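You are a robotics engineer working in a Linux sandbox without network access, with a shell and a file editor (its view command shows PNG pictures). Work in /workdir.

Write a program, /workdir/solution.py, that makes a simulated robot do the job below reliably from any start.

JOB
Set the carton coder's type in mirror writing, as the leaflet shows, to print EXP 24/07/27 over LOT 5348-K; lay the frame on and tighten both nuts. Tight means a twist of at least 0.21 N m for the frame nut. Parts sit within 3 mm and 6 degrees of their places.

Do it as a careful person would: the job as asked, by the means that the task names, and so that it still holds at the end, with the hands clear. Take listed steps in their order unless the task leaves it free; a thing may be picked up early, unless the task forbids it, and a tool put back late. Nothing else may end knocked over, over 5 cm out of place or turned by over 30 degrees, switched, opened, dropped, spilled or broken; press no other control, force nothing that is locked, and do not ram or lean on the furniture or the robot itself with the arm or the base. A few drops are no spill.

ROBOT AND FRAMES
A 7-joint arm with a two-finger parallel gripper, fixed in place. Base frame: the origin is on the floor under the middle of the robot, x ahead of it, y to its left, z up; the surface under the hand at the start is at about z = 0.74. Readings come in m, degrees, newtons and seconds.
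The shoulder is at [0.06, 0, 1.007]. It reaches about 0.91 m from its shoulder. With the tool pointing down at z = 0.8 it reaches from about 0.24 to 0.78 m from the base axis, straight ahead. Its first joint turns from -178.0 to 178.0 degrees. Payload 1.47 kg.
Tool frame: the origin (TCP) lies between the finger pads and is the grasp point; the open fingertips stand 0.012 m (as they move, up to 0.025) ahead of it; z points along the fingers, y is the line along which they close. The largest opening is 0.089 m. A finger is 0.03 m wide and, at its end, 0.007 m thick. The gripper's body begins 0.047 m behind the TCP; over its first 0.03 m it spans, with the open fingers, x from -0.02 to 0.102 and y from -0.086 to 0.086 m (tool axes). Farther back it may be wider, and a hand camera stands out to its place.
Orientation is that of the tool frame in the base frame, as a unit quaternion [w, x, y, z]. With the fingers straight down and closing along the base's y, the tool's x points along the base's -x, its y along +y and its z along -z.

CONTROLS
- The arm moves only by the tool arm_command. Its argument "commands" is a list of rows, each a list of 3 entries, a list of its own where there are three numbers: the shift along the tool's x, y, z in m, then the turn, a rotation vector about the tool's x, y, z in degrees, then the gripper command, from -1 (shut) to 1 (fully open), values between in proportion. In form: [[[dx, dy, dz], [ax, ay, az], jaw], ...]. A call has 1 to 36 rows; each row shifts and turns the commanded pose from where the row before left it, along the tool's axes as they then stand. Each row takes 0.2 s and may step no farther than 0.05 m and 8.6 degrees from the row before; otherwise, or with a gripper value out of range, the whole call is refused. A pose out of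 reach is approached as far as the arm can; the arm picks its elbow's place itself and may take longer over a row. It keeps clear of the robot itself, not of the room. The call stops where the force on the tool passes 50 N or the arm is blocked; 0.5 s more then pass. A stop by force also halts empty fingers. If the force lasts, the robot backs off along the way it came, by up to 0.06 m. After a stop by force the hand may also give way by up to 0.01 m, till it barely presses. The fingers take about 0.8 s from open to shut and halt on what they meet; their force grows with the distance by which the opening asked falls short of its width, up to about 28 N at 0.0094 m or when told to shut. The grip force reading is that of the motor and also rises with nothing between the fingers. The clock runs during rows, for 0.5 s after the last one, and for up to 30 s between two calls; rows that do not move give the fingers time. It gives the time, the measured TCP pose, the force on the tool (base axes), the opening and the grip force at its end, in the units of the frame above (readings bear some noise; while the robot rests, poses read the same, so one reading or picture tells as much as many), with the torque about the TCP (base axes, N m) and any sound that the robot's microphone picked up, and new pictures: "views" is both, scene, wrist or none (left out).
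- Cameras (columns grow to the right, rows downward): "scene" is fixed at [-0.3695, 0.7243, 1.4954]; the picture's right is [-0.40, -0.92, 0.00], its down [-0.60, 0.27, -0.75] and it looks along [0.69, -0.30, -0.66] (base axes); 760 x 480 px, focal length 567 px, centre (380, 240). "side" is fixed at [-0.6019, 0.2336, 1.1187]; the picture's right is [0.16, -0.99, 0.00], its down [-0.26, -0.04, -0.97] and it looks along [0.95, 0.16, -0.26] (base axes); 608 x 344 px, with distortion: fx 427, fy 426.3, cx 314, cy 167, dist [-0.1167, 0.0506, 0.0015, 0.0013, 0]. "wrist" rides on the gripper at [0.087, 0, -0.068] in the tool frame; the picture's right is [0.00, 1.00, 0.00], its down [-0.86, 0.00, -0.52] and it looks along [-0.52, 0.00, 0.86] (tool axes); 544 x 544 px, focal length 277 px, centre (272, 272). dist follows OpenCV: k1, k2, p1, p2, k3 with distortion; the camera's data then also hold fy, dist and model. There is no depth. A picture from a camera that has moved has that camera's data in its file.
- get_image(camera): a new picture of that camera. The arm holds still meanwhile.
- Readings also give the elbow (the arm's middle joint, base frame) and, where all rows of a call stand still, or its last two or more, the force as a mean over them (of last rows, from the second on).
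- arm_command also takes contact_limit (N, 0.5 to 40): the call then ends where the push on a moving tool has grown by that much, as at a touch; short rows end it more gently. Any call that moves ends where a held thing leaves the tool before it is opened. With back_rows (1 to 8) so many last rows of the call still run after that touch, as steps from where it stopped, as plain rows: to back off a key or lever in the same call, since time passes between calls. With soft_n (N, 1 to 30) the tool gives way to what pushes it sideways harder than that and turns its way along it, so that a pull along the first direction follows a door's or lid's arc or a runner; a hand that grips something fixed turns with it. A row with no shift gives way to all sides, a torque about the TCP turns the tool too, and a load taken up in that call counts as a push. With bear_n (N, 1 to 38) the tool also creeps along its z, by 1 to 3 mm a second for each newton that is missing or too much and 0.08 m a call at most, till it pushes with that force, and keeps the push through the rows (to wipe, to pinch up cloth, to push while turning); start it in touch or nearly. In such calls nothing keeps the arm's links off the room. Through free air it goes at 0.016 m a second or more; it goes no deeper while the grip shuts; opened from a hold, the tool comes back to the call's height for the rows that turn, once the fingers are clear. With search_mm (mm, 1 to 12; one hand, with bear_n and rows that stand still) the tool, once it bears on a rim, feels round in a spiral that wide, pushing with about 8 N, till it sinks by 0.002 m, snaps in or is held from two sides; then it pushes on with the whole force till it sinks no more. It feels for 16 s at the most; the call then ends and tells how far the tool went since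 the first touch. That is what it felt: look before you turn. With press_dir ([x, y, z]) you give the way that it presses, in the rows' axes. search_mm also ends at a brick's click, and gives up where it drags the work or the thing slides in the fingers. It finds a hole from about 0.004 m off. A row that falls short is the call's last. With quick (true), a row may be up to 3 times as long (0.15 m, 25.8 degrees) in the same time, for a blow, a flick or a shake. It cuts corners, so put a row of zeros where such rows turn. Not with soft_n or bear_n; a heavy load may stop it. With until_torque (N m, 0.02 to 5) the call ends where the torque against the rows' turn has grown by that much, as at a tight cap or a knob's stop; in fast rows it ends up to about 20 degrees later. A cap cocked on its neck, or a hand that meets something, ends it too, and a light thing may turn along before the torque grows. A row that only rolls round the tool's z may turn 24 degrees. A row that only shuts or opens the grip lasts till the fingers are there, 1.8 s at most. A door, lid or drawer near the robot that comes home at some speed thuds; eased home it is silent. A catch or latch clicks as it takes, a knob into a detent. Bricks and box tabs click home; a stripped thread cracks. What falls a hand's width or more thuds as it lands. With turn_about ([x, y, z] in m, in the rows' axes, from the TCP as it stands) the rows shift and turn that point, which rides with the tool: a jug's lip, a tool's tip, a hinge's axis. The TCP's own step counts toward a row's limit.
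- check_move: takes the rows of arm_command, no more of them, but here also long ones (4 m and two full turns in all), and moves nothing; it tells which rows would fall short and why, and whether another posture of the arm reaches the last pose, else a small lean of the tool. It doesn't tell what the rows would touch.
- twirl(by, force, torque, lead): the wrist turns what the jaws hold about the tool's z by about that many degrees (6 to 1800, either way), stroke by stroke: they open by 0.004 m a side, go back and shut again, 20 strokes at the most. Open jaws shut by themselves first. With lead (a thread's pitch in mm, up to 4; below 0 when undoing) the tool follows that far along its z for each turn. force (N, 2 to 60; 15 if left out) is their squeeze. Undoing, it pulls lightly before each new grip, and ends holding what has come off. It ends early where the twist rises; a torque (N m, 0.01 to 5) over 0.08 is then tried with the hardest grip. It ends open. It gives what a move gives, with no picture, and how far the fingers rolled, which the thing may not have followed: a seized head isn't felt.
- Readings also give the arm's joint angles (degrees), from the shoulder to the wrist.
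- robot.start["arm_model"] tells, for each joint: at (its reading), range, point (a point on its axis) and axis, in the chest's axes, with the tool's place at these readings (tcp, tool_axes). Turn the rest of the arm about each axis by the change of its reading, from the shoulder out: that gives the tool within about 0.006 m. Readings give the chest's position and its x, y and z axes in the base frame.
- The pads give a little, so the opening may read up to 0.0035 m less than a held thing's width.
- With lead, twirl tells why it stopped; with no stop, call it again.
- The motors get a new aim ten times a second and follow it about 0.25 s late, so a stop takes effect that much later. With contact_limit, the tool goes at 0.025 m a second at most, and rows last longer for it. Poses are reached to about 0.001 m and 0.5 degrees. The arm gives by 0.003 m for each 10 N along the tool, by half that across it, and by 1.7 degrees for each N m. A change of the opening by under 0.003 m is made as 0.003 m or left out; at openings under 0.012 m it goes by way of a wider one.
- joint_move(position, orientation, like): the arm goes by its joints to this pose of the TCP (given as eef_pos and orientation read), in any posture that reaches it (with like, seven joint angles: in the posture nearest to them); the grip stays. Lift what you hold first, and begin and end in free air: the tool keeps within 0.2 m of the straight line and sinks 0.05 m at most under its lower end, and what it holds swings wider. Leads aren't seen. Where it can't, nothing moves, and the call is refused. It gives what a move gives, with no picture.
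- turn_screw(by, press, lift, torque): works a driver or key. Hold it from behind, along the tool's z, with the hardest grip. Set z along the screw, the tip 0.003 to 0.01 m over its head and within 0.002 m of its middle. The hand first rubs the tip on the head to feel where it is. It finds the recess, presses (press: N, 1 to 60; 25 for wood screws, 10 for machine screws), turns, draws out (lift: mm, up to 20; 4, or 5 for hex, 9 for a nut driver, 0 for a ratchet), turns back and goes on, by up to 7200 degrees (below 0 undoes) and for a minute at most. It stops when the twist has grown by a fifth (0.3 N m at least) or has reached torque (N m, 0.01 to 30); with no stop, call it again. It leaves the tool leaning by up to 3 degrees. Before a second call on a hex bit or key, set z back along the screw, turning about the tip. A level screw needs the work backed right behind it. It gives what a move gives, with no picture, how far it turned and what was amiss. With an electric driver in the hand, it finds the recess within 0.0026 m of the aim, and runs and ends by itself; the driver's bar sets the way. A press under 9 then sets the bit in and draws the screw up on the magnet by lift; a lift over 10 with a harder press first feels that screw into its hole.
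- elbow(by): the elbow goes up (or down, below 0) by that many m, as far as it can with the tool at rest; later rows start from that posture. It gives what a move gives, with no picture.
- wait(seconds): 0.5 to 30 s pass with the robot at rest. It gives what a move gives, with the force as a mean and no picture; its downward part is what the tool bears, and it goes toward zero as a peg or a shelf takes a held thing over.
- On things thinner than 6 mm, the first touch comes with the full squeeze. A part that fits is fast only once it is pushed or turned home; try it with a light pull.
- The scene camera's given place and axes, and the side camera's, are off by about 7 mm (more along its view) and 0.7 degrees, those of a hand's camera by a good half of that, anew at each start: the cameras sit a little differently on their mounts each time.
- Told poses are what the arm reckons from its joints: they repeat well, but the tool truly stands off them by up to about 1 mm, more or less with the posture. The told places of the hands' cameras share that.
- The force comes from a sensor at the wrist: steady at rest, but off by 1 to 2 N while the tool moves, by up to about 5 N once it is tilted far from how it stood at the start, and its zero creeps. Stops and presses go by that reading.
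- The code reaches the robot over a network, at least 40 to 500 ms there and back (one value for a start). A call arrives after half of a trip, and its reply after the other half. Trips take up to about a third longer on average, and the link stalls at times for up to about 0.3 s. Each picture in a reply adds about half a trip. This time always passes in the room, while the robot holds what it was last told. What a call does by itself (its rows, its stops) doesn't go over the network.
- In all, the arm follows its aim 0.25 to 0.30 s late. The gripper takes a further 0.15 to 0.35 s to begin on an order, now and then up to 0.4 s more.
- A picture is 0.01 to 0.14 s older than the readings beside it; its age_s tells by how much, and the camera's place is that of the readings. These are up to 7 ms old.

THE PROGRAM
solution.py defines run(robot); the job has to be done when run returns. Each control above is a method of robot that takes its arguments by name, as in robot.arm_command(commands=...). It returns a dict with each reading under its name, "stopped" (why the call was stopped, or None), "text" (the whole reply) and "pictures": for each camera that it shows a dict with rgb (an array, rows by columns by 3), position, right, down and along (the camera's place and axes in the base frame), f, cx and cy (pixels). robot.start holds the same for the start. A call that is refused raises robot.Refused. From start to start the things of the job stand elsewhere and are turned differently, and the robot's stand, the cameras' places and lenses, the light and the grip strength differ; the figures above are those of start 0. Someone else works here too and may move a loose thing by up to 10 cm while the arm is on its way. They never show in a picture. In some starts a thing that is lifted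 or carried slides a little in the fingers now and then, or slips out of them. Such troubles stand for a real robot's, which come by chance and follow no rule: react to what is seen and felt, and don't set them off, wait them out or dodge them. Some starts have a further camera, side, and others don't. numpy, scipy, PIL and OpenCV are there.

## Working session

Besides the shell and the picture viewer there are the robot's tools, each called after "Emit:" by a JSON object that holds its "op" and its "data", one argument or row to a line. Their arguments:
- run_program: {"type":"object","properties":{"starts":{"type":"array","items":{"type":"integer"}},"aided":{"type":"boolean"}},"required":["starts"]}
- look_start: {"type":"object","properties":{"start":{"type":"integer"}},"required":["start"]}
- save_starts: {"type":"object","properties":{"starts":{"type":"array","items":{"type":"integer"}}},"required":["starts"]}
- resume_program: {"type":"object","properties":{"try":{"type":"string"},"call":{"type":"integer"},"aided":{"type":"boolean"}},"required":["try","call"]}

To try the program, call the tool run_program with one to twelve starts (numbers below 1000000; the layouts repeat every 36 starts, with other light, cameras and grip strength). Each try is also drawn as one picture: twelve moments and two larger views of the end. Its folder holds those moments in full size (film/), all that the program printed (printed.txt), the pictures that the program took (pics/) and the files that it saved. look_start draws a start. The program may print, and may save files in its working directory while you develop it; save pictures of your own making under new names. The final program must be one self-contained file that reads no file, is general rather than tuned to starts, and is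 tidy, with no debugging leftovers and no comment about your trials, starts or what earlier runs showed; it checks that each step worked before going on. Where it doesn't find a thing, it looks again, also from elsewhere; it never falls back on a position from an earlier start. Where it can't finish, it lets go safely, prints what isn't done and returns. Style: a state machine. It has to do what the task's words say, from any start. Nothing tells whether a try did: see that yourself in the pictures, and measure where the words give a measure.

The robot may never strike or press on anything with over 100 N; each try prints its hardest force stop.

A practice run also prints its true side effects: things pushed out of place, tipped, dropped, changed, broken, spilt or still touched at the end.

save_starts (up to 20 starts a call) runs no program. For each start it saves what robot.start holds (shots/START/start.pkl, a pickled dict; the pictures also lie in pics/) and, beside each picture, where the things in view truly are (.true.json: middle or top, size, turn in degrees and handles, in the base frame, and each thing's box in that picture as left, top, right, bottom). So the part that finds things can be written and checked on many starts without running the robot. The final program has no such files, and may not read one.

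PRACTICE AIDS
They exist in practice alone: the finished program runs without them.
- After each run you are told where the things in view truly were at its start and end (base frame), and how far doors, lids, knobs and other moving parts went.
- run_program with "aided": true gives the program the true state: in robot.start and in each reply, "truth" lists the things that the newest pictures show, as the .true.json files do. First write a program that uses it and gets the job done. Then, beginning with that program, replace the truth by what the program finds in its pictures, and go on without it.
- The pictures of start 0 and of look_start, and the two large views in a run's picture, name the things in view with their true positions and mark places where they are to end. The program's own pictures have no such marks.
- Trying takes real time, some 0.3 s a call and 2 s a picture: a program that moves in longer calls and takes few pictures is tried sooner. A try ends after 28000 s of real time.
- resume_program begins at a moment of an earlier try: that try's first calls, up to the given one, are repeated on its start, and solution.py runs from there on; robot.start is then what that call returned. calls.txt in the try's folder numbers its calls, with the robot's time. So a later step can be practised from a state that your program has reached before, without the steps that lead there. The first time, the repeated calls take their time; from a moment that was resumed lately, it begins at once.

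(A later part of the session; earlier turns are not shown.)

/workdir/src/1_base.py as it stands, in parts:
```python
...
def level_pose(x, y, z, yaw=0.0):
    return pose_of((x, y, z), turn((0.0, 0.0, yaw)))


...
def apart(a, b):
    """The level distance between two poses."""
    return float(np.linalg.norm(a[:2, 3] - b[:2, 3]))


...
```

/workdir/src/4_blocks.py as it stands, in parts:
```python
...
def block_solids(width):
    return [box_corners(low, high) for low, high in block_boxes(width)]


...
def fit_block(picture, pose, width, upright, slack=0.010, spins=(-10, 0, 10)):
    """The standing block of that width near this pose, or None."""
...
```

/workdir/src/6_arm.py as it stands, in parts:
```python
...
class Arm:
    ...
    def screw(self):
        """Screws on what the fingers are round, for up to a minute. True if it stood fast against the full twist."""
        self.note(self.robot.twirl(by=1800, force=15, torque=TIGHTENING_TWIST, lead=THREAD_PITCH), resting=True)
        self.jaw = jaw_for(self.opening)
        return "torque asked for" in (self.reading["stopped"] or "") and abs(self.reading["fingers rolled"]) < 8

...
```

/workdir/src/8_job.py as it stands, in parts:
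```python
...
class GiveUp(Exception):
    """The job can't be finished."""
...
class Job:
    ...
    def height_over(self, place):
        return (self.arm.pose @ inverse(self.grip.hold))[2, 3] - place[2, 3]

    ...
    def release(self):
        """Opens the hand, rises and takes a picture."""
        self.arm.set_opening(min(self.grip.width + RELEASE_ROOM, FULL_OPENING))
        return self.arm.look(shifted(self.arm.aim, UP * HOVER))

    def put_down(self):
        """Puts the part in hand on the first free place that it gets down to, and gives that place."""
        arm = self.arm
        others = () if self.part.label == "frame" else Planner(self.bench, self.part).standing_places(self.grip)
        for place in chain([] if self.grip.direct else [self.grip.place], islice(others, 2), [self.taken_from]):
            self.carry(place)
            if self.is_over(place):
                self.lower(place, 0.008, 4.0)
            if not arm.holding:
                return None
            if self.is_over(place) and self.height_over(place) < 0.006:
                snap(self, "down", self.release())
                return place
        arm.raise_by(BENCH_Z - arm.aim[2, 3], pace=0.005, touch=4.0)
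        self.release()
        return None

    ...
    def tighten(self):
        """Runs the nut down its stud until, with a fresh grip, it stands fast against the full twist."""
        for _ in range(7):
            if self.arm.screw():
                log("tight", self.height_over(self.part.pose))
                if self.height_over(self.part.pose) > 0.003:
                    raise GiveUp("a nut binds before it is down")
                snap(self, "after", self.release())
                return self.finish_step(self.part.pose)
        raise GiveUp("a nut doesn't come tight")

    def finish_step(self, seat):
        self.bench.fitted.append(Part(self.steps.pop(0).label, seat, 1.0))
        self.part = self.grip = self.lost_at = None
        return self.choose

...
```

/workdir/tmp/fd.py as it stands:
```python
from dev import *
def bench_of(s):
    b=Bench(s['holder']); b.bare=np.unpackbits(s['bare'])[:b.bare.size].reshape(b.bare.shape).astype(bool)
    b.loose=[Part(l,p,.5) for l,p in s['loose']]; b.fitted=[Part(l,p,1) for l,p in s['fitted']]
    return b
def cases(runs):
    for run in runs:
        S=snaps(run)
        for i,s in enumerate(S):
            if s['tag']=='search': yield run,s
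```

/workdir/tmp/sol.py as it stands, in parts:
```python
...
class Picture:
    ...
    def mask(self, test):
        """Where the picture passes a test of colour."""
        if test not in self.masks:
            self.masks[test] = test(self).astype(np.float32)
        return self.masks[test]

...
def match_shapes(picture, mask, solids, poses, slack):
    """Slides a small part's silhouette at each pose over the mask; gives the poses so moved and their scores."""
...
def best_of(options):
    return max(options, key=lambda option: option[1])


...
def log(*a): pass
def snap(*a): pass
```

View /workdir/tmp/v1.png

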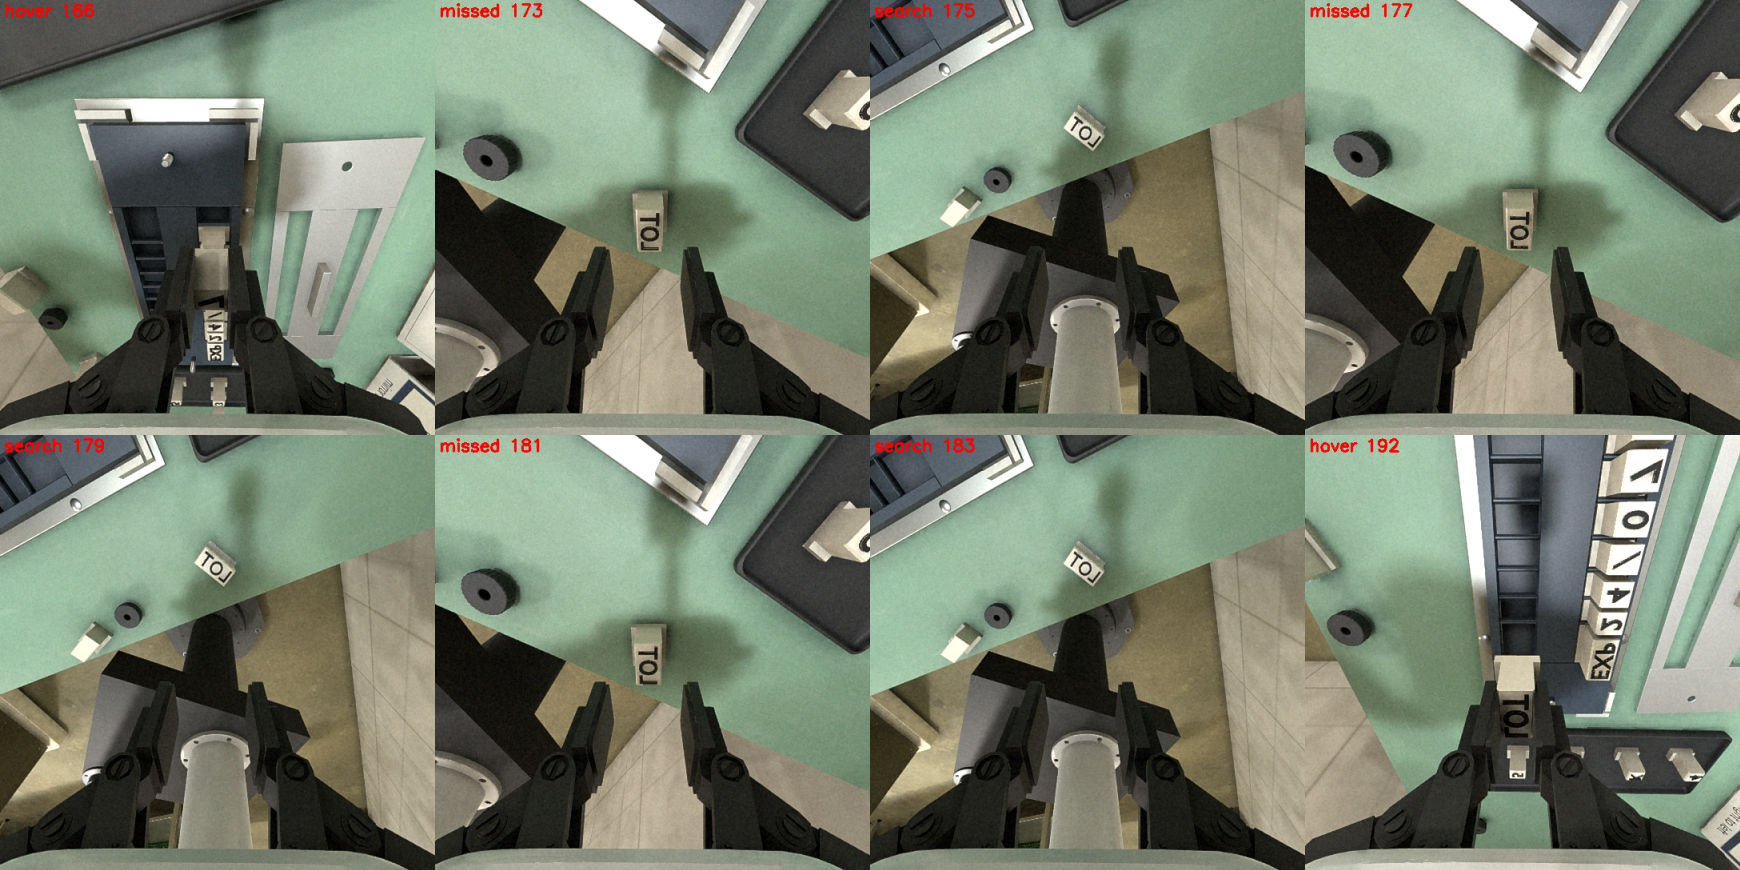

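```bash
cd /workdir && cat src/4_blocks.py && cat tmp/t14.py && cat tmp/dev.py
```

```text
# --------------------------------------------------------------------------------------------
# The type blocks

# The outlines of the mirrored glyphs, as seen on a block's face, in tenths of a millimetre.
GLYPHS = {
    "0": "-4,-40 3,-40 11,-33 18,-8 16,23 3,41 -10,36 -18,11 -16,-23 | -1,-62 -17,-57 -32,-41 "
         "-39,-19 -40,13 -36,32 -27,49 -12,60 5,62 18,57 33,39 39,20 40,-15 28,-48 16,-58",
    "2": "-39,-61 -38,-44 -10,-42 -4,-37 -29,7 -31,32 -27,44 -16,56 -2,62 17,62 31,56 38,48 37,28 "
         "18,40 4,41 -6,33 -9,15 1,-7 39,-60 32,-63",
    "3": "3,-64 -16,-58 -30,-42 -33,-19 -25,7 -31,32 -29,42 -19,56 -3,63 15,64 30,57 31,40 4,41 "
         "-5,36 -7,23 -1,16 13,11 14,-4 -7,-16 -10,-30 3,-41 32,-34 35,-49 26,-60",
    "4": "-13,-62 -30,-59 -31,-28 -43,-19 -43,-5 -31,6 -31,57 -25,65 -12,58 43,-12 40,-22 -3,-23 "
         "-8,-29 -8,-57",
    "5": "28,-59 10,-63 -6,-61 -20,-55 -33,-39 -36,-19 -30,0 -19,11 2,18 6,24 3,41 -30,46 -31,56 "
         "-26,63 27,61 28,0 -4,-7 -11,-16 -12,-27 -5,-37 4,-41 36,-34 37,-52",
    "6": "-9,-38 7,-38 14,-30 14,-19 5,-13 -8,-15 -15,-27 | 7,-64 -8,-64 -22,-58 -32,-48 -38,-33 "
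         "-38,-19 -31,-3 -21,7 2,17 -22,45 -12,62 7,50 26,28 36,7 40,-14 37,-37 30,-50",
    "7": "30,-55 21,-59 12,-57 -38,58 -37,65 38,66 42,63 40,45 3,44 -2,40 32,-44",
    "8": "-5,15 4,16 12,26 11,33 4,40 -6,40 -13,33 -12,21 | -3,-40 8,-38 15,-29 12,-17 3,-11 "
         "-7,-12 -16,-22 -15,-32 | -2,-63 -22,-57 -38,-40 -41,-23 -31,4 -38,17 -39,30 -34,46 "
         "-26,55 -9,63 3,64 23,57 36,40 38,22 30,0 39,-14 41,-28 38,-40 29,-52 16,-60",
    "A": "0,-7 11,-1 10,9 4,16 -2,16 -8,7 -7,-2 | -45,-63 -51,-57 -5,62 5,63 22,25 51,-60 47,-63 "
         "35,-60 26,-36 18,-28 -14,-27 -22,-33 -33,-60",
    "K": "-46,-63 -44,-55 10,2 -35,60 -31,63 -11,61 20,28 28,24 33,61 40,64 53,62 56,44 54,-63 "
         "35,-61 32,-24 27,-18 -20,-62",
    "/": "40,-63 28,-61 -40,53 -40,65 -31,65 -24,59 43,-57",
    "-": "-25,-8 -23,11 20,12 25,8 25,-8 21,-11",
    "EXP": "-116,12 -104,9 -95,13 -93,31 -97,40 -110,41 -122,34 -125,24 | -55,-62 -11,-1 -16,13 "
           "-50,53 -50,62 -26,61 3,25 11,26 41,62 67,61 27,9 25,-2 71,-57 81,-44 123,-42 128,-29 "
           "128,-18 123,-11 85,-10 80,-6 83,10 123,12 127,16 126,39 120,43 81,43 76,60 97,64 145,63 "
           "151,59 151,-56 148,-62 48,-64 9,-21 -2,-28 -31,-63 | -72,-63 -91,-61 -93,-18 -99,-11 "
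           "-128,-7 -146,9 -147,39 -130,58 -110,63 -74,63 -69,58 -69,-60",
    "LOT": "10,-42 25,-40 38,-33 48,-19 52,9 45,27 32,39 18,44 6,43 -10,35 -22,18 -25,4 -23,-13 "
           "-16,-27 -3,-38 | 88,-60 83,-51 86,-43 120,-41 130,-34 132,59 145,62 150,57 150,-55 "
           "144,-60 | -107,-60 -112,-52 -113,37 -121,43 -146,44 -148,57 -144,61 -60,60 -57,56 -60,44 "
           "-85,43 -93,36 -93,-53 -96,-59 | 24,-61 -1,-59 -17,-52 -31,-40 -43,-14 -43,15 -34,39 "
           "-15,56 6,63 35,59 53,48 71,14 70,-18 61,-38 41,-56",
}
SYMMETRIC = ("0", "/", "-", "blank")


def block_boxes(width):
    """The body and the foot of a block, each as its lowest and its highest corner."""
    return np.array([[(-width / 2, -BLOCK_DEPTH / 2, -BLOCK_HEIGHT), (width / 2, BLOCK_DEPTH / 2, 0.0)],
                     [(-width / 2, -FOOT_DEPTH / 2, -BLOCK_HEIGHT),
                      (width / 2, FOOT_DEPTH / 2, FOOT_HEIGHT - BLOCK_HEIGHT)]])


def block_solids(width):
    return [box_corners(low, high) for low, high in block_boxes(width)]


def hidden(points, eye, boxes):
    """For each point, whether one of the boxes lies between it and the eye."""
    ray = eye - points
    ray = np.where(abs(ray) < 1e-9, 1e-9, ray)
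    result = np.zeros(len(points), bool)
    for low, high in boxes:
        a, b = (low - points) / ray, (high - points) / ray
        result |= np.maximum(np.minimum(a, b).max(axis=1), 0.0) < np.maximum(a, b).min(axis=1)
    return result


@cache
def block_wire(width):
    """All the edges of a block, with the normals of the two faces that meet at each."""
    body, foot, step = BLOCK_DEPTH / 2, FOOT_DEPTH / 2, FOOT_HEIGHT - BLOCK_HEIGHT
    side = [(body, 0.0), (body, step), (foot, step), (foot, -BLOCK_HEIGHT)]
    corners = np.array([(0.0, y, z) for y, z in side] + [(0.0, -y, z) for y, z in side[::-1]])
    x = np.array([1.0, 0.0, 0.0])
    runs = np.roll(corners, -1, axis=0) - corners
    normals = np.cross(x, runs / np.linalg.norm(runs, axis=1, keepdims=True))
    lines, others = [], []
    for i, corner in enumerate(corners):
        for end in (-x, x):
            start = corner + end * width / 2
            lines.append(Edges.line(start, start + runs[i], normals[i], spacing=0.0017))
            others.append(end)
        if abs(corner[1]) > body or corner[2] == 0.0:
            lines.append(Edges.line(corner - x * width / 2, corner + x * width / 2, normals[i], spacing=0.0017))
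            others.append(normals[i - 1])
    return Edges.join(lines), np.concatenate([[n] * len(e.points) for n, e in zip(others, lines)])


def block_edges(width, pose, picture, outline=False):
    """The block's edges that show from this camera, or only those of its silhouette."""
    edges, other = block_wire(width)
    eye = apply(inverse(pose), picture.camera[:3, 3])
    first, second = (((eye - edges.points) * n).sum(axis=1) > 0 for n in (edges.outward, other))
    keep = first != second if outline else first | second
    outward = np.where((first & ~second)[:, None], other, edges.outward)
    keep &= ~hidden(edges.points + 2e-4 * (edges.outward + other), eye, block_boxes(width))
    if outline:
        keep &= ~hidden(eye + 3 * (edges.points + 1e-3 * outward - eye), eye, block_boxes(width))
    return Edges(edges.points, edges.along, outward, np.full(len(keep), DARKER if outline else COLOUR)).select(keep)


def face_edges(pose, picture):
    """The rim of the blank's face."""
    edges = block_edges(WIDE, pose, picture)
    return edges.select(edges.points[:, 2] > -1e-6)


def cream(picture):
    """Where the picture has the blocks' colour, the glyphs filled in."""
    yellow = (picture.red - picture.blue > 0.11) & (picture.bright > 0.28)
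    white = (picture.red > -0.08) & (picture.blue - picture.red < 0.07) & (picture.bright > 0.7)
    mask = cv2.medianBlur((yellow | white).astype(np.uint8), 3)
    closed = cv2.morphologyEx(mask, cv2.MORPH_CLOSE, np.ones((3, 3)))
    _, gaps, stats, _ = cv2.connectedComponentsWithStats(1 - closed, connectivity=4)
    return np.maximum(closed, (stats[:, cv2.CC_STAT_AREA] < 1500)[gaps])


@cache
def glyph_pattern(label, blur):
    """The inner part of a block's face at 0.5 mm, blurred by that many tenths of a millimetre."""
    columns, rows = round(block_width(label) / 2 / 0.0005) - 2, 16
    middle = np.array([5 * columns + 2, 5 * rows + 2])
    image = np.ones(2 * middle[::-1] + 1, np.float32)
    cv2.fillPoly(image, [np.array([pair.split(",") for pair in outline.split()], np.int32) + middle
                         for outline in GLYPHS[label].split("|")], 0.0)
    return cv2.GaussianBlur(image, (0, 0), blur)[2::5, 2::5].copy()


def face_pixels(picture, pose, width):
    return picture.top_view(pose @ pose_of(UP * GLYPH_HEIGHT), (width / 2, BLOCK_DEPTH / 2), 0.0005)


def glyph_match(picture, pose, label):
    """How well the face of a block at this pose matches a glyph, within a millimetre."""
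    face = picture.sample(picture.grey, face_pixels(picture, pose, block_width(label)))
    blur = int(np.clip(np.linalg.norm(picture.camera[:3, 3] - pose[:3, 3]) / picture.focal[0] * 8e3, 3, 9))
    return float(cv2.matchTemplate(face, glyph_pattern(label, blur), cv2.TM_CCOEFF_NORMED).max())


def read_face(picture, pose, width, upright):
    """The block's label, its pose with the glyph upright, and how sure the reading is.

    Where both ways round match alike, the one nearer to the yaw 'upright' is taken.
    """
    pixels = face_pixels(picture, pose, width)
    if picture.sample(picture.clear, pixels[3:-3, 3:-3]).min() < 0.99:
        return None, pose, 0.0
    ways = sorted((pose, pose @ level_pose(0, 0, 0, 180)), key=lambda way: abs(wrap(yaw_of(way) - upright)))
    dark, light = np.percentile(picture.sample(picture.grey, pixels[4:-4, 4:-4]), (2, 80))
    if dark > 0.72 * light:
        tinge = np.median(picture.sample(picture.red - picture.blue, pixels))
        return ("blank", ways[0], 0.85) if width == WIDE and tinge < 0.3 and light > 0.5 else (None, pose, 0.0)
    options = []
    for label in (label for label in GLYPHS if block_width(label) == width):
        first, second = (glyph_match(picture, way, label) for way in ways)
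        turned = label not in SYMMETRIC and second > first + 0.04
        options.append((label, ways[int(turned)], max(first, second)))
    return max(options, key=lambda option: option[2])


def fit_block(picture, pose, width, upright, slack=0.010, spins=(-10, 0, 10)):
    """The standing block of that width near this pose, or None."""
    poses = [pose @ level_pose(0, 0, 0, spin) for spin in spins]
    matched, match = best_of(match_shapes(picture, picture.mask(cream), block_solids(width), poses, slack))
    if match < 0.35:
        return None
    starts = [matched] + [pose] * (apart(matched, pose) > 0.0035)
    fit = max((fit_edges([picture], partial(block_edges, width), start, (2, 2, 0, 0, 0, 6), (3.0, 2.0, 1.5))
               for start in starts), key=lambda fit: fit.share)
    label, pose, sure = read_face(picture, fit.pose, width, upright)
    if label is None or sure < 0.72 or fit.share < (0.6 if label == "blank" else 0.45):
        return None
    return Part(label, pose, picture.favours(pose) * min(sure, fit.share + 0.2))


def find_blocks(picture, floor, upright):
    """All standing blocks in a picture; floor(picture, point) gives the height to stand on."""
    found = []
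    for point in picture.blobs(picture.mask(cream), BENCH_Z + 0.02, 0.008, 0.032):
        z = floor(picture, point) + BLOCK_HEIGHT
        place = along_ray(picture.camera[:3, 3], point, z - BLOCK_HEIGHT / 2)
        poses = [level_pose(place[0], place[1], z, yaw) for yaw in range(0, 180, 12)]
        options = [(*best_of(match_shapes(picture, picture.mask(cream), block_solids(width), poses, 0.012)), width)
                   for width in (NARROW, WIDE)]
        for pose, _, width in sorted(options, key=lambda option: -option[1]):
            block = fit_block(picture, pose, width, upright, 0.003, (-8, -4, 0, 4, 8))
            if block:
                found.append(block)
                break
    return found
from fd import *
ims=[]
for run in sys.argv[1].split(','):
  for s in snaps(run):
    if s['tag']=='missed':
        p=pic(s); pose=[q for l,q in s['loose'] if l==s['label']]; pose=min(pose,key=lambda q:apart(q,p.tool)); w=block_width(s['label'])
        if s['label'] in('nut','frame'): continue
        poses=[pose@level_pose(0,0,0,a) for a in(-10,0,10)]
        q,m=best_of(match_shapes(p,p.mask(cream),block_solids(w),poses,0.01))
        f=fit_edges([p],partial(block_edges,w),q,(2,2,0,0,0,6),(3.,2.,1.5)); r=read_face(p,f.pose,w,yaw_of(pose))
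        print(run,s['call'],s['label'],'z %.1f match %.2f share %.2f'%(pose[2,3]*1e3,m,f.share),r[0],'%.2f'%r[2],((inverse(pose)@f.pose)[:3,3]*1e3).round(1))
        im=u8(p.rgb); dots(im,p.project(apply(f.pose,block_edges(w,f.pose,p).points)),(0,0,255))
        c=p.project(pose[:3,3]); ims+=[crop(im,c,80,80),crop(u8(p.mask(cream)*p.clear),c,80,80)]
sheet(ims,8,'v1.png')
import pickle,sys,time,glob
sys.path.insert(0,'/workdir/tmp')
from sol import *
def load(s,run='009'):
    return pickle.load(open(f'/workdir/runs/{run}_start{s}/log.pkl','rb'))
def u8(img,gain=170):
    img=np.clip(img*gain,0,255).astype(np.uint8)
    return img[...,::-1].copy() if img.ndim==3 else cv2.cvtColor(img,cv2.COLOR_GRAY2BGR)
def sheet(ims,cols,out,scale=1):
    ims=[cv2.resize(i,None,fx=scale,fy=scale,interpolation=cv2.INTER_AREA if scale<1 else cv2.INTER_CUBIC) if scale!=1 else i for i in ims]
    h=max(i.shape[0] for i in ims);w=max(i.shape[1] for i in ims)
    rows=(len(ims)+cols-1)//cols
    M=np.zeros((rows*h,cols*w,3),np.uint8)
    for k,i in enumerate(ims): M[k//cols*h:k//cols*h+i.shape[0],k%cols*w:k%cols*w+i.shape[1]]=i
    cv2.imwrite(out,M)
def dots(img,px,col,scale=1,r=1):
    for p in np.reshape(px,(-1,2)):
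        q=(p+0.5)*scale-0.5
        if abs(q).max()<1e4: cv2.circle(img,(int(round(q[0]*16)),int(round(q[1]*16))),int(r*16),col,-1,cv2.LINE_AA,4)
def masked(p):
    im=u8(p.rgb); cs,_=cv2.findContours((p.clear<0.5).astype(np.uint8),cv2.RETR_LIST,cv2.CHAIN_APPROX_SIMPLE); cv2.drawContours(im,cs,-1,(0,0,255),1); return im
def snaps(run):
    return pickle.load(open(f'/workdir/runs/{run}/snaps.pkl','rb'))
class _M: pass
def pic(s):
    m=_M(); m.told,m.pose=s['mount']
    return WristPicture(s['reading'],m,s['tint'])
def crop(im,c,h,w,k=1):
    return im[max(0,int((c[1]-h)*k)):int((c[1]+h)*k),max(0,int((c[0]-w)*k)):int((c[0]+w)*k)]
```

```bash
cd /workdir && cat src/2_picture.py
```

```text
# --------------------------------------------------------------------------------------------
# Pictures

BENCH_COLOUR = np.array([0.82, 1.0, 0.85], np.float32)


@dataclass(eq=False)
class Part:
    """A loose thing of the job; its pose lies in the middle of its top."""
    label: str
    pose: np.ndarray
    trust: float

    @property
    def upright(self):
        return self.pose[2, 2] > 0.9999


def green(picture):
    return (picture.red < -0.1) & (picture.blue < -0.08)


def tool_pose(reading):
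    w, x, y, z = reading["orientation"]
    return pose_of(reading["eef_pos"], Rotation.from_quat([x, y, z, w]).as_matrix())


def camera_pose(shot):
    left, _, right = np.linalg.svd(np.column_stack([shot["right"], shot["down"], shot["along"]]))
    return pose_of(shot["position"], left @ right)


def bench_tint(rgb):
    """The colour of the green bench in a picture, or None where too little of it shows."""
    smooth = cv2.blur(rgb, (5, 5))[::4, ::4] + 1.0
    red, green, blue = np.moveaxis(np.log(smooth), 2, 0)
    bench = (green - (red + blue) / 2 > 0.12) & (green - red > 0.1) & (smooth[..., 1] > 40)
    return np.median(smooth[bench], axis=0) if bench.mean() > 0.03 else None


class Picture:
    """A picture with its camera, its colours balanced so that the bench always looks alike."""

    def __init__(self, shot, tint=None):
        rgb = np.asarray(shot["rgb"], np.float32)
        own = bench_tint(rgb)
        self.tint = next(t for t in (own, tint, BENCH_COLOUR * rgb.mean()) if t is not None)
        self.rgb = (rgb * (BENCH_COLOUR / self.tint)).astype(np.float32)
        self.grey = self.rgb.mean(axis=2)
        logs = np.log(cv2.GaussianBlur(self.rgb, (0, 0), 1.0) + 0.01)
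        self.bright = np.exp(logs[..., 1])
        self.red = logs[..., 0] - logs[..., 1]
        self.blue = logs[..., 2] - logs[..., 1]
        self.clear = np.ones(self.grey.shape, np.float32)
        self.focal = np.array([shot["f"], shot.get("fy", shot["f"])])
        self.centre = np.array([shot["cx"], shot["cy"]]) - 0.5
        self.distortion = np.asarray(shot.get("dist", np.zeros(5)), float)
        self.told = camera_pose(shot)
        self.masks = {}

    @property
    def camera(self):
        return self.told

    def project(self, points, camera=None):
        local = apply(inverse(self.camera if camera is None else camera), points)
        flat = np.clip(local[..., :2] / np.maximum(local[..., 2:], 1e-3), -3.0, 3.0)
        if self.distortion.any():
            k1, k2, p1, p2, k3 = self.distortion[:5]
            x, y = flat[..., 0], flat[..., 1]
            square = x * x + y * y
            bend = np.minimum(square, 2.0)
            scale = 1 + bend * (k1 + bend * (k2 + bend * k3))
            flat = np.stack([x * scale + 2 * p1 * x * y + p2 * (square + 2 * x * x),
                             y * scale + 2 * p2 * x * y + p1 * (square + 2 * y * y)], axis=-1)
        return flat * self.focal + self.centre

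    @staticmethod
    def sample(image, pixels):
        return cv2.remap(image, np.asarray(pixels, np.float32), None, cv2.INTER_LINEAR)

    def shows(self, points):
        """For each point, whether it lies in the picture and not behind the hand."""
        return self.sample(self.clear, self.project(np.atleast_2d(points))[None])[0] > 0.99

    def mask(self, test):
        """Where the picture passes a test of colour."""
        if test not in self.masks:
            self.masks[test] = test(self).astype(np.float32)
        return self.masks[test]

    def painted(self, test):
        """The same view with a mask in place of the colours."""
        other = copy(self)
        other.rgb = np.dstack([cv2.GaussianBlur(self.mask(test), (0, 0), 1.2)] * 3)
        return other

    def without(self, solids):
        """The same view with whatever these convex sets of points cover left out."""
        other = copy(self)
        other.clear = self.clear.copy()
        for solid in solids:
            cv2.fillConvexPoly(other.clear, cv2.convexHull(np.int32(self.project(solid).round())), 0.0)
        return other

    def favours(self, pose):
        """How good this view of a place is: 1 from close above, less from afar or aslant."""
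        ray = self.camera[:3, 3] - pose[:3, 3]
        return float(0.12 * ray[2] / (ray @ ray))

    def blobs(self, mask, height, inner, outer):
        """The points at this height where a spot of the mask, of a size between the radii, stands alone."""
        step, eye = 0.002, self.camera[:3, 3]
        extent = min(1.1 * (eye[2] - height), 0.35)
        plane = pose_of((eye[0], eye[1], height))
        view = self.sample((mask - 0.2) * self.clear, self.top_view(plane, (extent + outer,) * 2, step))
        ring = np.linalg.norm(grid((outer + 0.008,) * 2, step), axis=-1)
        kernel = contrast(1.0 * (ring <= inner), 1.0 * (abs(ring - outer) <= 0.008))
        score = cv2.GaussianBlur(cv2.filter2D(view, -1, kernel.astype(np.float32)), (0, 0), 2.0)
        return [apply(plane, (x, y, 0.0)) for x, y, _, _ in peaks(score, step, 0.35, 0.012)
                if np.hypot(x, y) < extent]

    def top_view(self, plane, half, step):
        """The pixels that show a grid on the plane's xy; rows run along y, columns along x."""
        return self.project(apply(plane, grid(half, step)))


class WristPicture(Picture):
    """A picture of the hand's camera; its place follows from the tool's and from the mount."""

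    def __init__(self, reading, mount, tint=None):
        super().__init__(reading["pictures"]["wrist"], tint)
        self.mount = mount
        self.tool = pose_of(reading["eef_pos"], self.told[:3, :3] @ mount.told[:3, :3].T)
        self.opening = reading["width"]
        clear = self.without([apply(self.tool, part) for part in hand_parts(self.opening)]).clear
        self.clear = cv2.erode(clear, np.ones((5, 5)), borderValue=0.0)

    @property
    def camera(self):
        return self.tool @ self.mount.pose


class Mount:
    """Where the wrist camera sits on the tool: as told, and as calibrated."""

    def __init__(self, reading):
        seen = inverse(tool_pose(reading)) @ camera_pose(reading["pictures"]["wrist"])
        self.told = pose_of(CAMERA_IN_TOOL, seen[:3, :3])
        self.pose = self.told.copy()


def hand_parts(opening):
    """Convex sets of points that enclose the hand, in the tool's frame."""
    half, tip = opening / 2, tip_reach(opening)
    parts = [box_corners((-0.03, -0.06, -0.11), (0.038, 0.06, -0.0495))]
    for side in (-1.0, 1.0):
        finger = box_corners((-0.015, half, tip - 0.042), (0.015, half + 0.009, tip))
        link = np.vstack([box_corners((-0.016, half + 0.002, tip - 0.06), (0.016, half + 0.016, tip - 0.022)),
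                          box_corners((-0.02, half + 0.004, tip - 0.065), (0.02, half + 0.024, tip - 0.042))])
        lever = np.vstack([link[8:], box_corners((-0.02, 0.012, -0.08), (0.02, 0.075, -0.06))])
        parts += [part * (1.0, side, 1.0) for part in (finger, link, lever)]
    return parts


def grid(half, step):
    """The points of a level grid round the origin, with an odd count each way."""
    xs, ys = (np.arange(-round(h / step), round(h / step) + 1) * step for h in half)
    x, y = np.meshgrid(xs, ys)
    return np.stack([x, y, np.zeros_like(x)], axis=-1)


def in_rectangle(points, half, soft, middle=(0.0, 0.0)):
    """1 inside the rectangle and 0 outside, with an edge of that width."""
    depth = np.minimum(half[0] - abs(points[..., 0] - middle[0]), half[1] - abs(points[..., 1] - middle[1]))
    return np.clip(depth / soft + 0.5, 0.0, 1.0)


def match_turned(view, step, pattern, extent, yaws):
    """Slides a pattern, given as weights by place, over a top view at each yaw.

    Returns the best score at each place of the view and the yaw that gives it.
    """
    points = grid((extent, extent), step)
    best, best_yaw = np.full(view.shape, -np.inf, np.float32), np.zeros(view.shape, np.float32)
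    for yaw in yaws:
        kernel = pattern(points @ turn((0.0, 0.0, yaw))).astype(np.float32)
        score = cv2.filter2D(view, -1, kernel, borderType=cv2.BORDER_CONSTANT)
        best_yaw[score > best] = yaw
        best = np.maximum(best, score)
    return best, best_yaw


def peaks(score, step, floor, spacing):
    """(x, y, row, column) of the local maxima of a score map, the best first."""
    size = 2 * round(spacing / step) + 1
    rows, columns = np.nonzero((score >= cv2.dilate(score, np.ones((size, size)))) & (score > floor))
    order = np.argsort(-score[rows, columns])
    return [((c - score.shape[1] // 2) * step, (r - score.shape[0] // 2) * step, r, c)
            for r, c in zip(rows[order], columns[order])]


def contrast(inside, around):
    """Weights that give the mean over one area less the mean over another."""
    return inside / inside.sum() - around / around.sum()


def silhouette(solids, pose, plane, picture, half, step):
    """The silhouette of convex sets of points, in a top view of the plane."""
    eye = apply(inverse(plane), picture.camera[:3, 3])
    count = round(half / step)
    image = np.zeros((2 * count + 1,) * 2, np.uint8)
    for solid in solids:
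        corners = apply(inverse(plane) @ pose, solid)
        flat = eye[:2] + (corners[:, :2] - eye[:2]) * eye[2] / (eye[2] - corners[:, 2:])
        cv2.fillConvexPoly(image, cv2.convexHull(((flat / step + count) * 16).astype(np.int32)), 1, shift=4)
    return image


def match_shapes(picture, mask, solids, poses, slack):
    """Slides a small part's silhouette at each pose over the mask; gives the poses so moved and their scores."""
    step, half = 0.001, 0.046
    plane = pose_of(apply(poses[0], solids[0].mean(axis=0)))
    view = picture.sample((mask - 0.5) * picture.clear, picture.top_view(plane, (half + slack,) * 2, step))
    options = []
    for pose in poses:
        inside = silhouette(solids, pose, plane, picture, half, step)
        around = cv2.dilate(inside, np.ones((11, 11))) - inside
        core = cv2.erode(inside, np.ones((11, 11)))
        kernel = contrast(inside - 0.7 * core, around).astype(np.float32)
        _, score, _, (column, row) = cv2.minMaxLoc(cv2.matchTemplate(view, kernel, cv2.TM_CCORR))
        options.append((shifted(pose, (column * step - slack, row * step - slack, 0.0)), score))
    return options


def best_of(options):
    return max(options, key=lambda option: option[1])


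# --------------------------------------------------------------------------------------------
# Fitting a part's edges to pictures

COLOUR, DARKER, BRIGHTER, CREST = range(4)      # what an edge looks like, going outward


@dataclass
class Edges:
    """Points on a part's edges, in its own frame."""
    points: np.ndarray
    along: np.ndarray
    outward: np.ndarray
    kind: np.ndarray

    @staticmethod
    def line(start, end, outward, kind=COLOUR, spacing=0.003):
        start, end = np.asarray(start, float), np.asarray(end, float)
        length = np.linalg.norm(end - start)
        count = max(2, round(length / spacing))
        points = start + np.outer((np.arange(count) + 0.5) / count, end - start)
        return Edges(points, np.tile((end - start) / length, (count, 1)),
                     np.tile(np.asarray(outward, float), (count, 1)), np.full(count, kind))

    @staticmethod
    def circle(middle, size, kind=COLOUR, count=36):
        outward = np.array([direction(360.0 * i / count) for i in range(count)])
        return Edges(middle + size * outward, np.cross(UP, outward), outward, np.full(count, kind))

    @staticmethod
    def join(parts):
        return Edges(*(np.concatenate([getattr(p, name) for p in parts])
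                       for name in ("points", "along", "outward", "kind")))

    def select(self, keep):
        return Edges(self.points[keep], self.along[keep], self.outward[keep], self.kind[keep])


def trace(picture, pose, edges, reach):
    """Looks across each edge point, up to reach pixels, for where the edge is in the picture.

    Returns the points that were found, their pixels, the edges' normals and weights.
    """
    pixels = picture.project(apply(pose, edges.points))
    along = picture.project(apply(pose, edges.points + 1e-4 * edges.along)) - pixels
    along /= np.linalg.norm(along, axis=1, keepdims=True) + 1e-12
    normal = along[:, ::-1] * (1.0, -1.0)
    outward = picture.project(apply(pose, edges.points + 1e-4 * edges.outward)) - pixels
    normal *= np.where((normal * outward).sum(axis=1) < 0, -1.0, 1.0)[:, None]

    offsets = np.arange(-reach - 2.5, reach + 2.51, 0.5)
    line = pixels[:, None] + offsets[None, :, None] * normal[:, None]
    profile = np.mean([picture.sample(picture.rgb, line + s * along[:, None]) for s in (-2, -1, 0, 1, 2)], axis=0)
    step = profile[:, 6:-2] - profile[:, 2:-6]
    grey = profile.mean(axis=2)
    crest = grey[:, 4:-4] - np.maximum(grey[:, :-8], grey[:, 8:]) / 2 - (grey[:, :-8] + grey[:, 8:]) / 4
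    strength = np.choose(edges.kind[:, None], [np.linalg.norm(step, axis=2) / np.sqrt(3),
                                               -step.mean(axis=2), step.mean(axis=2), crest])
    offsets = offsets[4:-4]
    middle = strength[:, 1:-1]
    is_peak = (middle >= strength[:, :-2]) & (middle >= strength[:, 2:])
    best = 1 + np.argmax(middle * is_peak * np.exp(-0.5 * (offsets[1:-1] / reach) ** 2), axis=1)
    rows = np.arange(len(best))
    before, top, after = (strength[rows, best + k] for k in (-1, 0, 1))
    offset = offsets[best] + np.clip(0.25 * (before - after) / np.minimum(before + after - 2 * top, -1e-9), -0.3, 0.3)
    found = is_peak[rows, best - 1] & (top > 0.035) & (picture.sample(picture.clear, line).min(axis=1) > 0.99)
    return (edges.points[found], (pixels + offset[:, None] * normal)[found], normal[found],
            np.sqrt(np.minimum(top[found] / 0.12, 1.0)))


def nudged(pose, change):
    """The pose moved (mm) and turned (degrees) in its own axes."""
    return pose @ pose_of(change[:3] * 1e-3, turn(change[3:]))


@dataclass
class Fit:
    pose: np.ndarray
    share: float        # of the edge points in view, those that lie on an edge in the picture
    count: int


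def fit_edges(pictures, model, pose, freedom, reaches=(4.0, 2.5, 1.5), mount=None):
    """Moves a part's pose until its edges lie on those in the pictures.

    model(pose, picture) gives the edges to look for. freedom is how far off the pose may be in
    its own axes (mm and degrees; 0 holds an axis fixed). With a mount, that is fitted as well.
    """
    spread = np.array(list(freedom) + ([5.0] * 3 + [0.5] * 3 if mount else [0.0] * 6))
    free = spread > 0
    change, traces, edges = np.zeros(12), [], []

    def misses(values):
        change[free] = values
        part = nudged(pose, change[:6])
        if mount:
            mount.pose = nudged(mount.told, change[6:])
        return np.concatenate([((p.project(apply(part, points)) - pixels) * normal).sum(axis=1)
                               for p, (points, pixels, normal, _) in zip(pictures, traces)])

    def costs(values, weights, scale):
        miss = misses(values)
        return np.append(weights * np.sign(miss) * scale * np.sqrt(np.log1p((miss / scale) ** 2)),
                         values / spread[free])

    for reach in reaches:
        part = nudged(pose, change[:6])
        edges = [model(part, p) for p in pictures]
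        edges = [e.select(p.shows(apply(part, e.points))) if len(e.points) else e for e, p in zip(edges, pictures)]
        pictures, edges = ([x for x, e in zip(items, edges) if len(e.points)] for items in (pictures, edges))
        traces = [trace(p, part, e, reach) for p, e in zip(pictures, edges)]
        if sum(len(t[0]) for t in traces) < 6:
            return Fit(pose, 0.0, 0)
        weights = np.concatenate([t[3] for t in traces])
        solution = least_squares(costs, change[free], args=(weights, reach / 3), method="lm",
                                 xtol=1e-4, ftol=1e-5, max_nfev=150)
        change[free] = solution.x
    count = int((abs(misses(change[free])) < 0.8).sum())
    return Fit(nudged(pose, change[:6]), count / sum(len(e.points) for e in edges), count)
```

```bash
cd /workdir/tmp && python3 t14.py 027_start52
```

```text
027_start52 173 LOT z 772.0 match 0.28 share 0.92 LOT 0.91 [-0.2 -0.1  0. ]
027_start52 177 LOT z 772.0 match 0.27 share 0.84 LOT 0.93 [-0.3  0.   0. ]
027_start52 181 LOT z 772.0 match 0.26 share 0.81 LOT 0.91 [-0.5 -0.2  0. ]
```

View /workdir/tmp/v1.png

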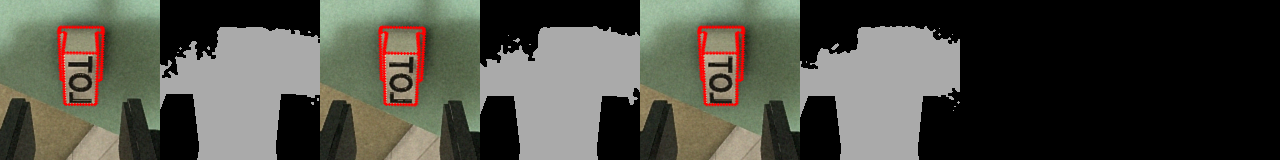

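```bash
cd /workdir && python3 - <<'E'
import re
p='src/4_blocks.py'; s=open(p).read()
s=s.replace('''def fit_block(picture, pose, width, upright, slack=0.010, spins=(-10, 0, 10)):
    """The standing block of that width near this pose, or None."""
    poses = [pose @ level_pose(0, 0, 0, spin) for spin in spins]
    matched, match = best_of(match_shapes(picture, picture.mask(cream), block_solids(width), poses, slack))
    if match < 0.35:
        return None
    starts = [matched] + [pose] * (apart(matched, pose) > 0.0035)
''','''def fit_block(picture, pose, width, upright, slack=0.010, spins=(-10, 0, 10), least_match=0.0):
    """The standing block of that width near this pose, or None."""
    poses = [pose @ level_pose(0, 0, 0, spin) for spin in spins]
    matched, match = best_of(match_shapes(picture, picture.mask(cream), block_solids(width), poses, slack))
    if match < least_match:
        return None
    starts = [matched] + [pose] * (match < 0.35 or apart(matched, pose) > 0.0035)
''')
s=s.replace("block = fit_block(picture, pose, width, upright, 0.003, (-8, -4, 0, 4, 8))","block = fit_block(picture, pose, width, upright, 0.003, (-8, -4, 0, 4, 8), 0.35)")
open(p,'w').write(s)
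p='src/8_job.py'; s=open(p).read()
s=s.replace('''        for _ in range(7):
            if self.arm.screw():
                log("tight", self.height_over(self.part.pose))
                if self.height_over(self.part.pose) > 0.003:
                    raise GiveUp("a nut binds before it is down")
                snap(self, "after", self.release())
                return self.finish_step(self.part.pose)
''','''        turns = 0.0
        for _ in range(7):
            rolled, resisted = self.arm.screw()
            turns += rolled / 360
            if resisted and abs(rolled) < 8:
                log("tight", turns, self.height_over(self.part.pose))
                picture = self.release()
                snap(self, "after", picture)
                if turns < NUT_TURNS - 1:
                    raise GiveUp("a nut binds before it is down")
                return self.finish_step(self.part.pose)
''')
s=s.replace('''                snap(self, "down", self.release())
''','''                self.release()
                snap(self, "down", 1)
''')
open(p,'w').write(s)
p='src/6_arm.py'; s=open(p).read()
s=s.replace('''        """Screws on what the fingers are round, for up to a minute. True if it stood fast against the full twist."""''','''        """Screws on what the fingers are round. Gives the angle rolled, and whether the full twist was reached."""''')
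s=s.replace('''        return "torque asked for" in (self.reading["stopped"] or "") and abs(self.reading["fingers rolled"]) < 8''','''        return self.reading["fingers rolled"], "torque asked for" in (self.reading["stopped"] or "")''')
open(p,'w').write(s)
E
cat src/1_base.py
```

```text
"""Sets the carton coder's type in mirror writing, lays the frame on and tightens both nuts.

The program is a state machine (class Job). All parts are found in the pictures of the wrist
camera, which is first calibrated on the type holder. Lengths are in m and angles in degrees;
a pose is a 4 x 4 matrix in the base frame.
"""
from copy import copy
from dataclasses import dataclass, replace
from functools import cache, cached_property, partial
from itertools import chain, islice, product

import cv2
import numpy as np
from scipy.optimize import least_squares
from scipy.spatial.transform import Rotation

# --------------------------------------------------------------------------------------------
# The robot and the parts

BENCH_Z = 0.74
SHOULDER = np.array([0.06, 0.0, 1.007])
ARM_LENGTH = (0.155, 0.622)  # from the shoulder to the wrist, folded and stretched, less a reserve
HAND_LENGTH = 0.247         # from the wrist to the TCP, along the tool ...
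HAND_OFFSET = 0.076         # ... and across it
CAMERA_IN_TOOL = np.array([0.087, 0.0, -0.068])
FULL_OPENING = 0.089
FINGER_HALF_WIDTH = 0.015
MOST_LEAN = 53.0            # beyond this the wrist comes too near to the bench
ENOUGH_ROOM = 0.0035        # between the hand and other things
RELEASE_ROOM = 0.012        # how far the fingers open to let go
HOVER = 0.05                # how far over a grip the hand stops to look
TRAVEL_Z = 0.85             # the TCP's height between places

# The holder's frame lies in the middle of its top: x along the rows, y towards the EXP row.
HOLDER_HEIGHT = 0.020
HOLDER_HALF = (0.155, 0.052)
POCKET_PITCH = 0.019
POCKET_DEPTH = 0.008
ROW_Y = 0.030
STUD_X = 0.135
STUD_HEIGHT = 0.017

# A block's frame lies in the middle of its face, x along the line of print.
BLOCK_HEIGHT = 0.032
BLOCK_DEPTH = 0.018
GLYPH_HEIGHT = 0.0005
FOOT_DEPTH = 0.026
FOOT_HEIGHT = 0.0077
NARROW, WIDE = 0.0152, 0.034
TRAY_FLOOR = 0.004

FRAME_THICKNESS = 0.006
WINDOW_HALF = (0.0963, 0.010)
HANDLE_HALF = (0.035, 0.0035)
HANDLE_HEIGHT = 0.013
FRAME_HOLE = 0.004

# A nut's frame lies in the middle of its knurled head's top; it stands on a collar.
NUT_RADIUS = 0.0135
NUT_HEIGHT = 0.016
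HEAD_HEIGHT = 0.011
COLLAR_RADIUS = 0.0075
NUT_BORE = 0.00325
THREAD_PITCH = 1.0          # mm
TIGHTENING_TWIST = 0.3      # N m; tight means 0.21

# The two lines, each set from right to left, as seen from above.
LINES = ((ROW_Y, ("EXP", "2", "4", "/", "0", "7", "/", "2", "7")),
         (-ROW_Y, ("LOT", "5", "3", "4", "8", "-", "K", "blank")))

UP = np.array([0.0, 0.0, 1.0])


def block_width(label):
    return WIDE if len(label) > 1 else NARROW


def pockets():
    """(label, x, y) of every pocket, in the order of setting."""
    result = []
    for y, labels in LINES:
        right = 5 * POCKET_PITCH
        for label in labels:
            span = POCKET_PITCH * (2 if block_width(label) == WIDE else 1)
            result.append((label, right - span / 2, y))
            right -= span
    return result


def tip_reach(opening):
    """How far the fingertips stand ahead of the TCP at this opening."""
    return float(np.interp(opening, (0.0, 0.018, 0.027, 0.044, 0.062, 0.075, 0.089),
                           (0.024, 0.0248, 0.0246, 0.0235, 0.0205, 0.0169, 0.012)))


# --------------------------------------------------------------------------------------------
# Geometry

def wrap(angle):
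    return (angle + 180.0) % 360.0 - 180.0


def turn(vector):
    """The rotation matrix of a rotation vector."""
    return Rotation.from_rotvec(vector, degrees=True).as_matrix()


def turn_vector(matrix):
    return Rotation.from_matrix(matrix[:3, :3]).as_rotvec(degrees=True)


def pose_of(position=(0.0, 0.0, 0.0), axes=np.eye(3)):
    pose = np.eye(4)
    pose[:3, :3], pose[:3, 3] = axes, position
    return pose


def level_pose(x, y, z, yaw=0.0):
    return pose_of((x, y, z), turn((0.0, 0.0, yaw)))


def shifted(pose, shift):
    """The pose moved along the base's axes."""
    return pose_of(pose[:3, 3] + shift, pose[:3, :3])


def inverse(pose):
    return pose_of(-pose[:3, :3].T @ pose[:3, 3], pose[:3, :3].T)


def apply(pose, points):
    return np.asarray(points, float) @ pose[:3, :3].T + pose[:3, 3]


def yaw_of(pose):
    return float(np.degrees(np.arctan2(pose[1, 0], pose[0, 0])))


def direction(yaw):
    return np.array([np.cos(np.radians(yaw)), np.sin(np.radians(yaw)), 0.0])


def azimuth(point):
    """The direction in which the shoulder sees a point."""
    return float(np.degrees(np.arctan2(point[1] - SHOULDER[1], point[0] - SHOULDER[0])))


def radius(point):
    return float(np.hypot(point[0] - SHOULDER[0], point[1] - SHOULDER[1]))


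def apart(a, b):
    """The level distance between two poses."""
    return float(np.linalg.norm(a[:2, 3] - b[:2, 3]))


def along_ray(eye, point, z):
    """Where the ray from the eye through the point is at the height z."""
    return eye + (point - eye) * (z - eye[2]) / (point[2] - eye[2])


def tool_axes(heading, lean=0.0):
    """The tool pointing down with its x along the heading, then leaned to point that way."""
    return turn((0.0, 0.0, heading)) @ np.diag([1.0, -1.0, -1.0]) @ turn((0.0, lean, 0.0))


def split_axes(axes):
    """Splits the tool's axes into a heading and the rotation vector that tilts it from plumb."""
    hinge = np.cross(-UP, axes[:3, 2])
    size = np.linalg.norm(hinge)
    tilt = hinge / size * np.degrees(np.arctan2(size, -axes[2, 2])) if size > 1e-9 else np.zeros(3)
    return yaw_of(turn(-tilt) @ axes[:3, :3]), tilt


def within_reach(tool):
    """Whether the arm is long enough for this pose, and neither folded up nor wound up."""
    along = tool[:3, 2]
    wrist = tool[:3, 3] - HAND_LENGTH * along - SHOULDER
    across = np.linalg.norm(wrist - (wrist @ along) * along)
    length = np.hypot(across - HAND_OFFSET, wrist @ along)
    winding = wrap(split_axes(tool)[0] - azimuth(wrist + SHOULDER))
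    return ARM_LENGTH[0] < length < ARM_LENGTH[1] and np.hypot(*wrist[:2]) > 0.2 and abs(winding) < 150.0


def box_corners(low, high):
    return np.array([(x, y, z) for x in (low[0], high[0]) for y in (low[1], high[1])
                     for z in (low[2], high[2])])
```

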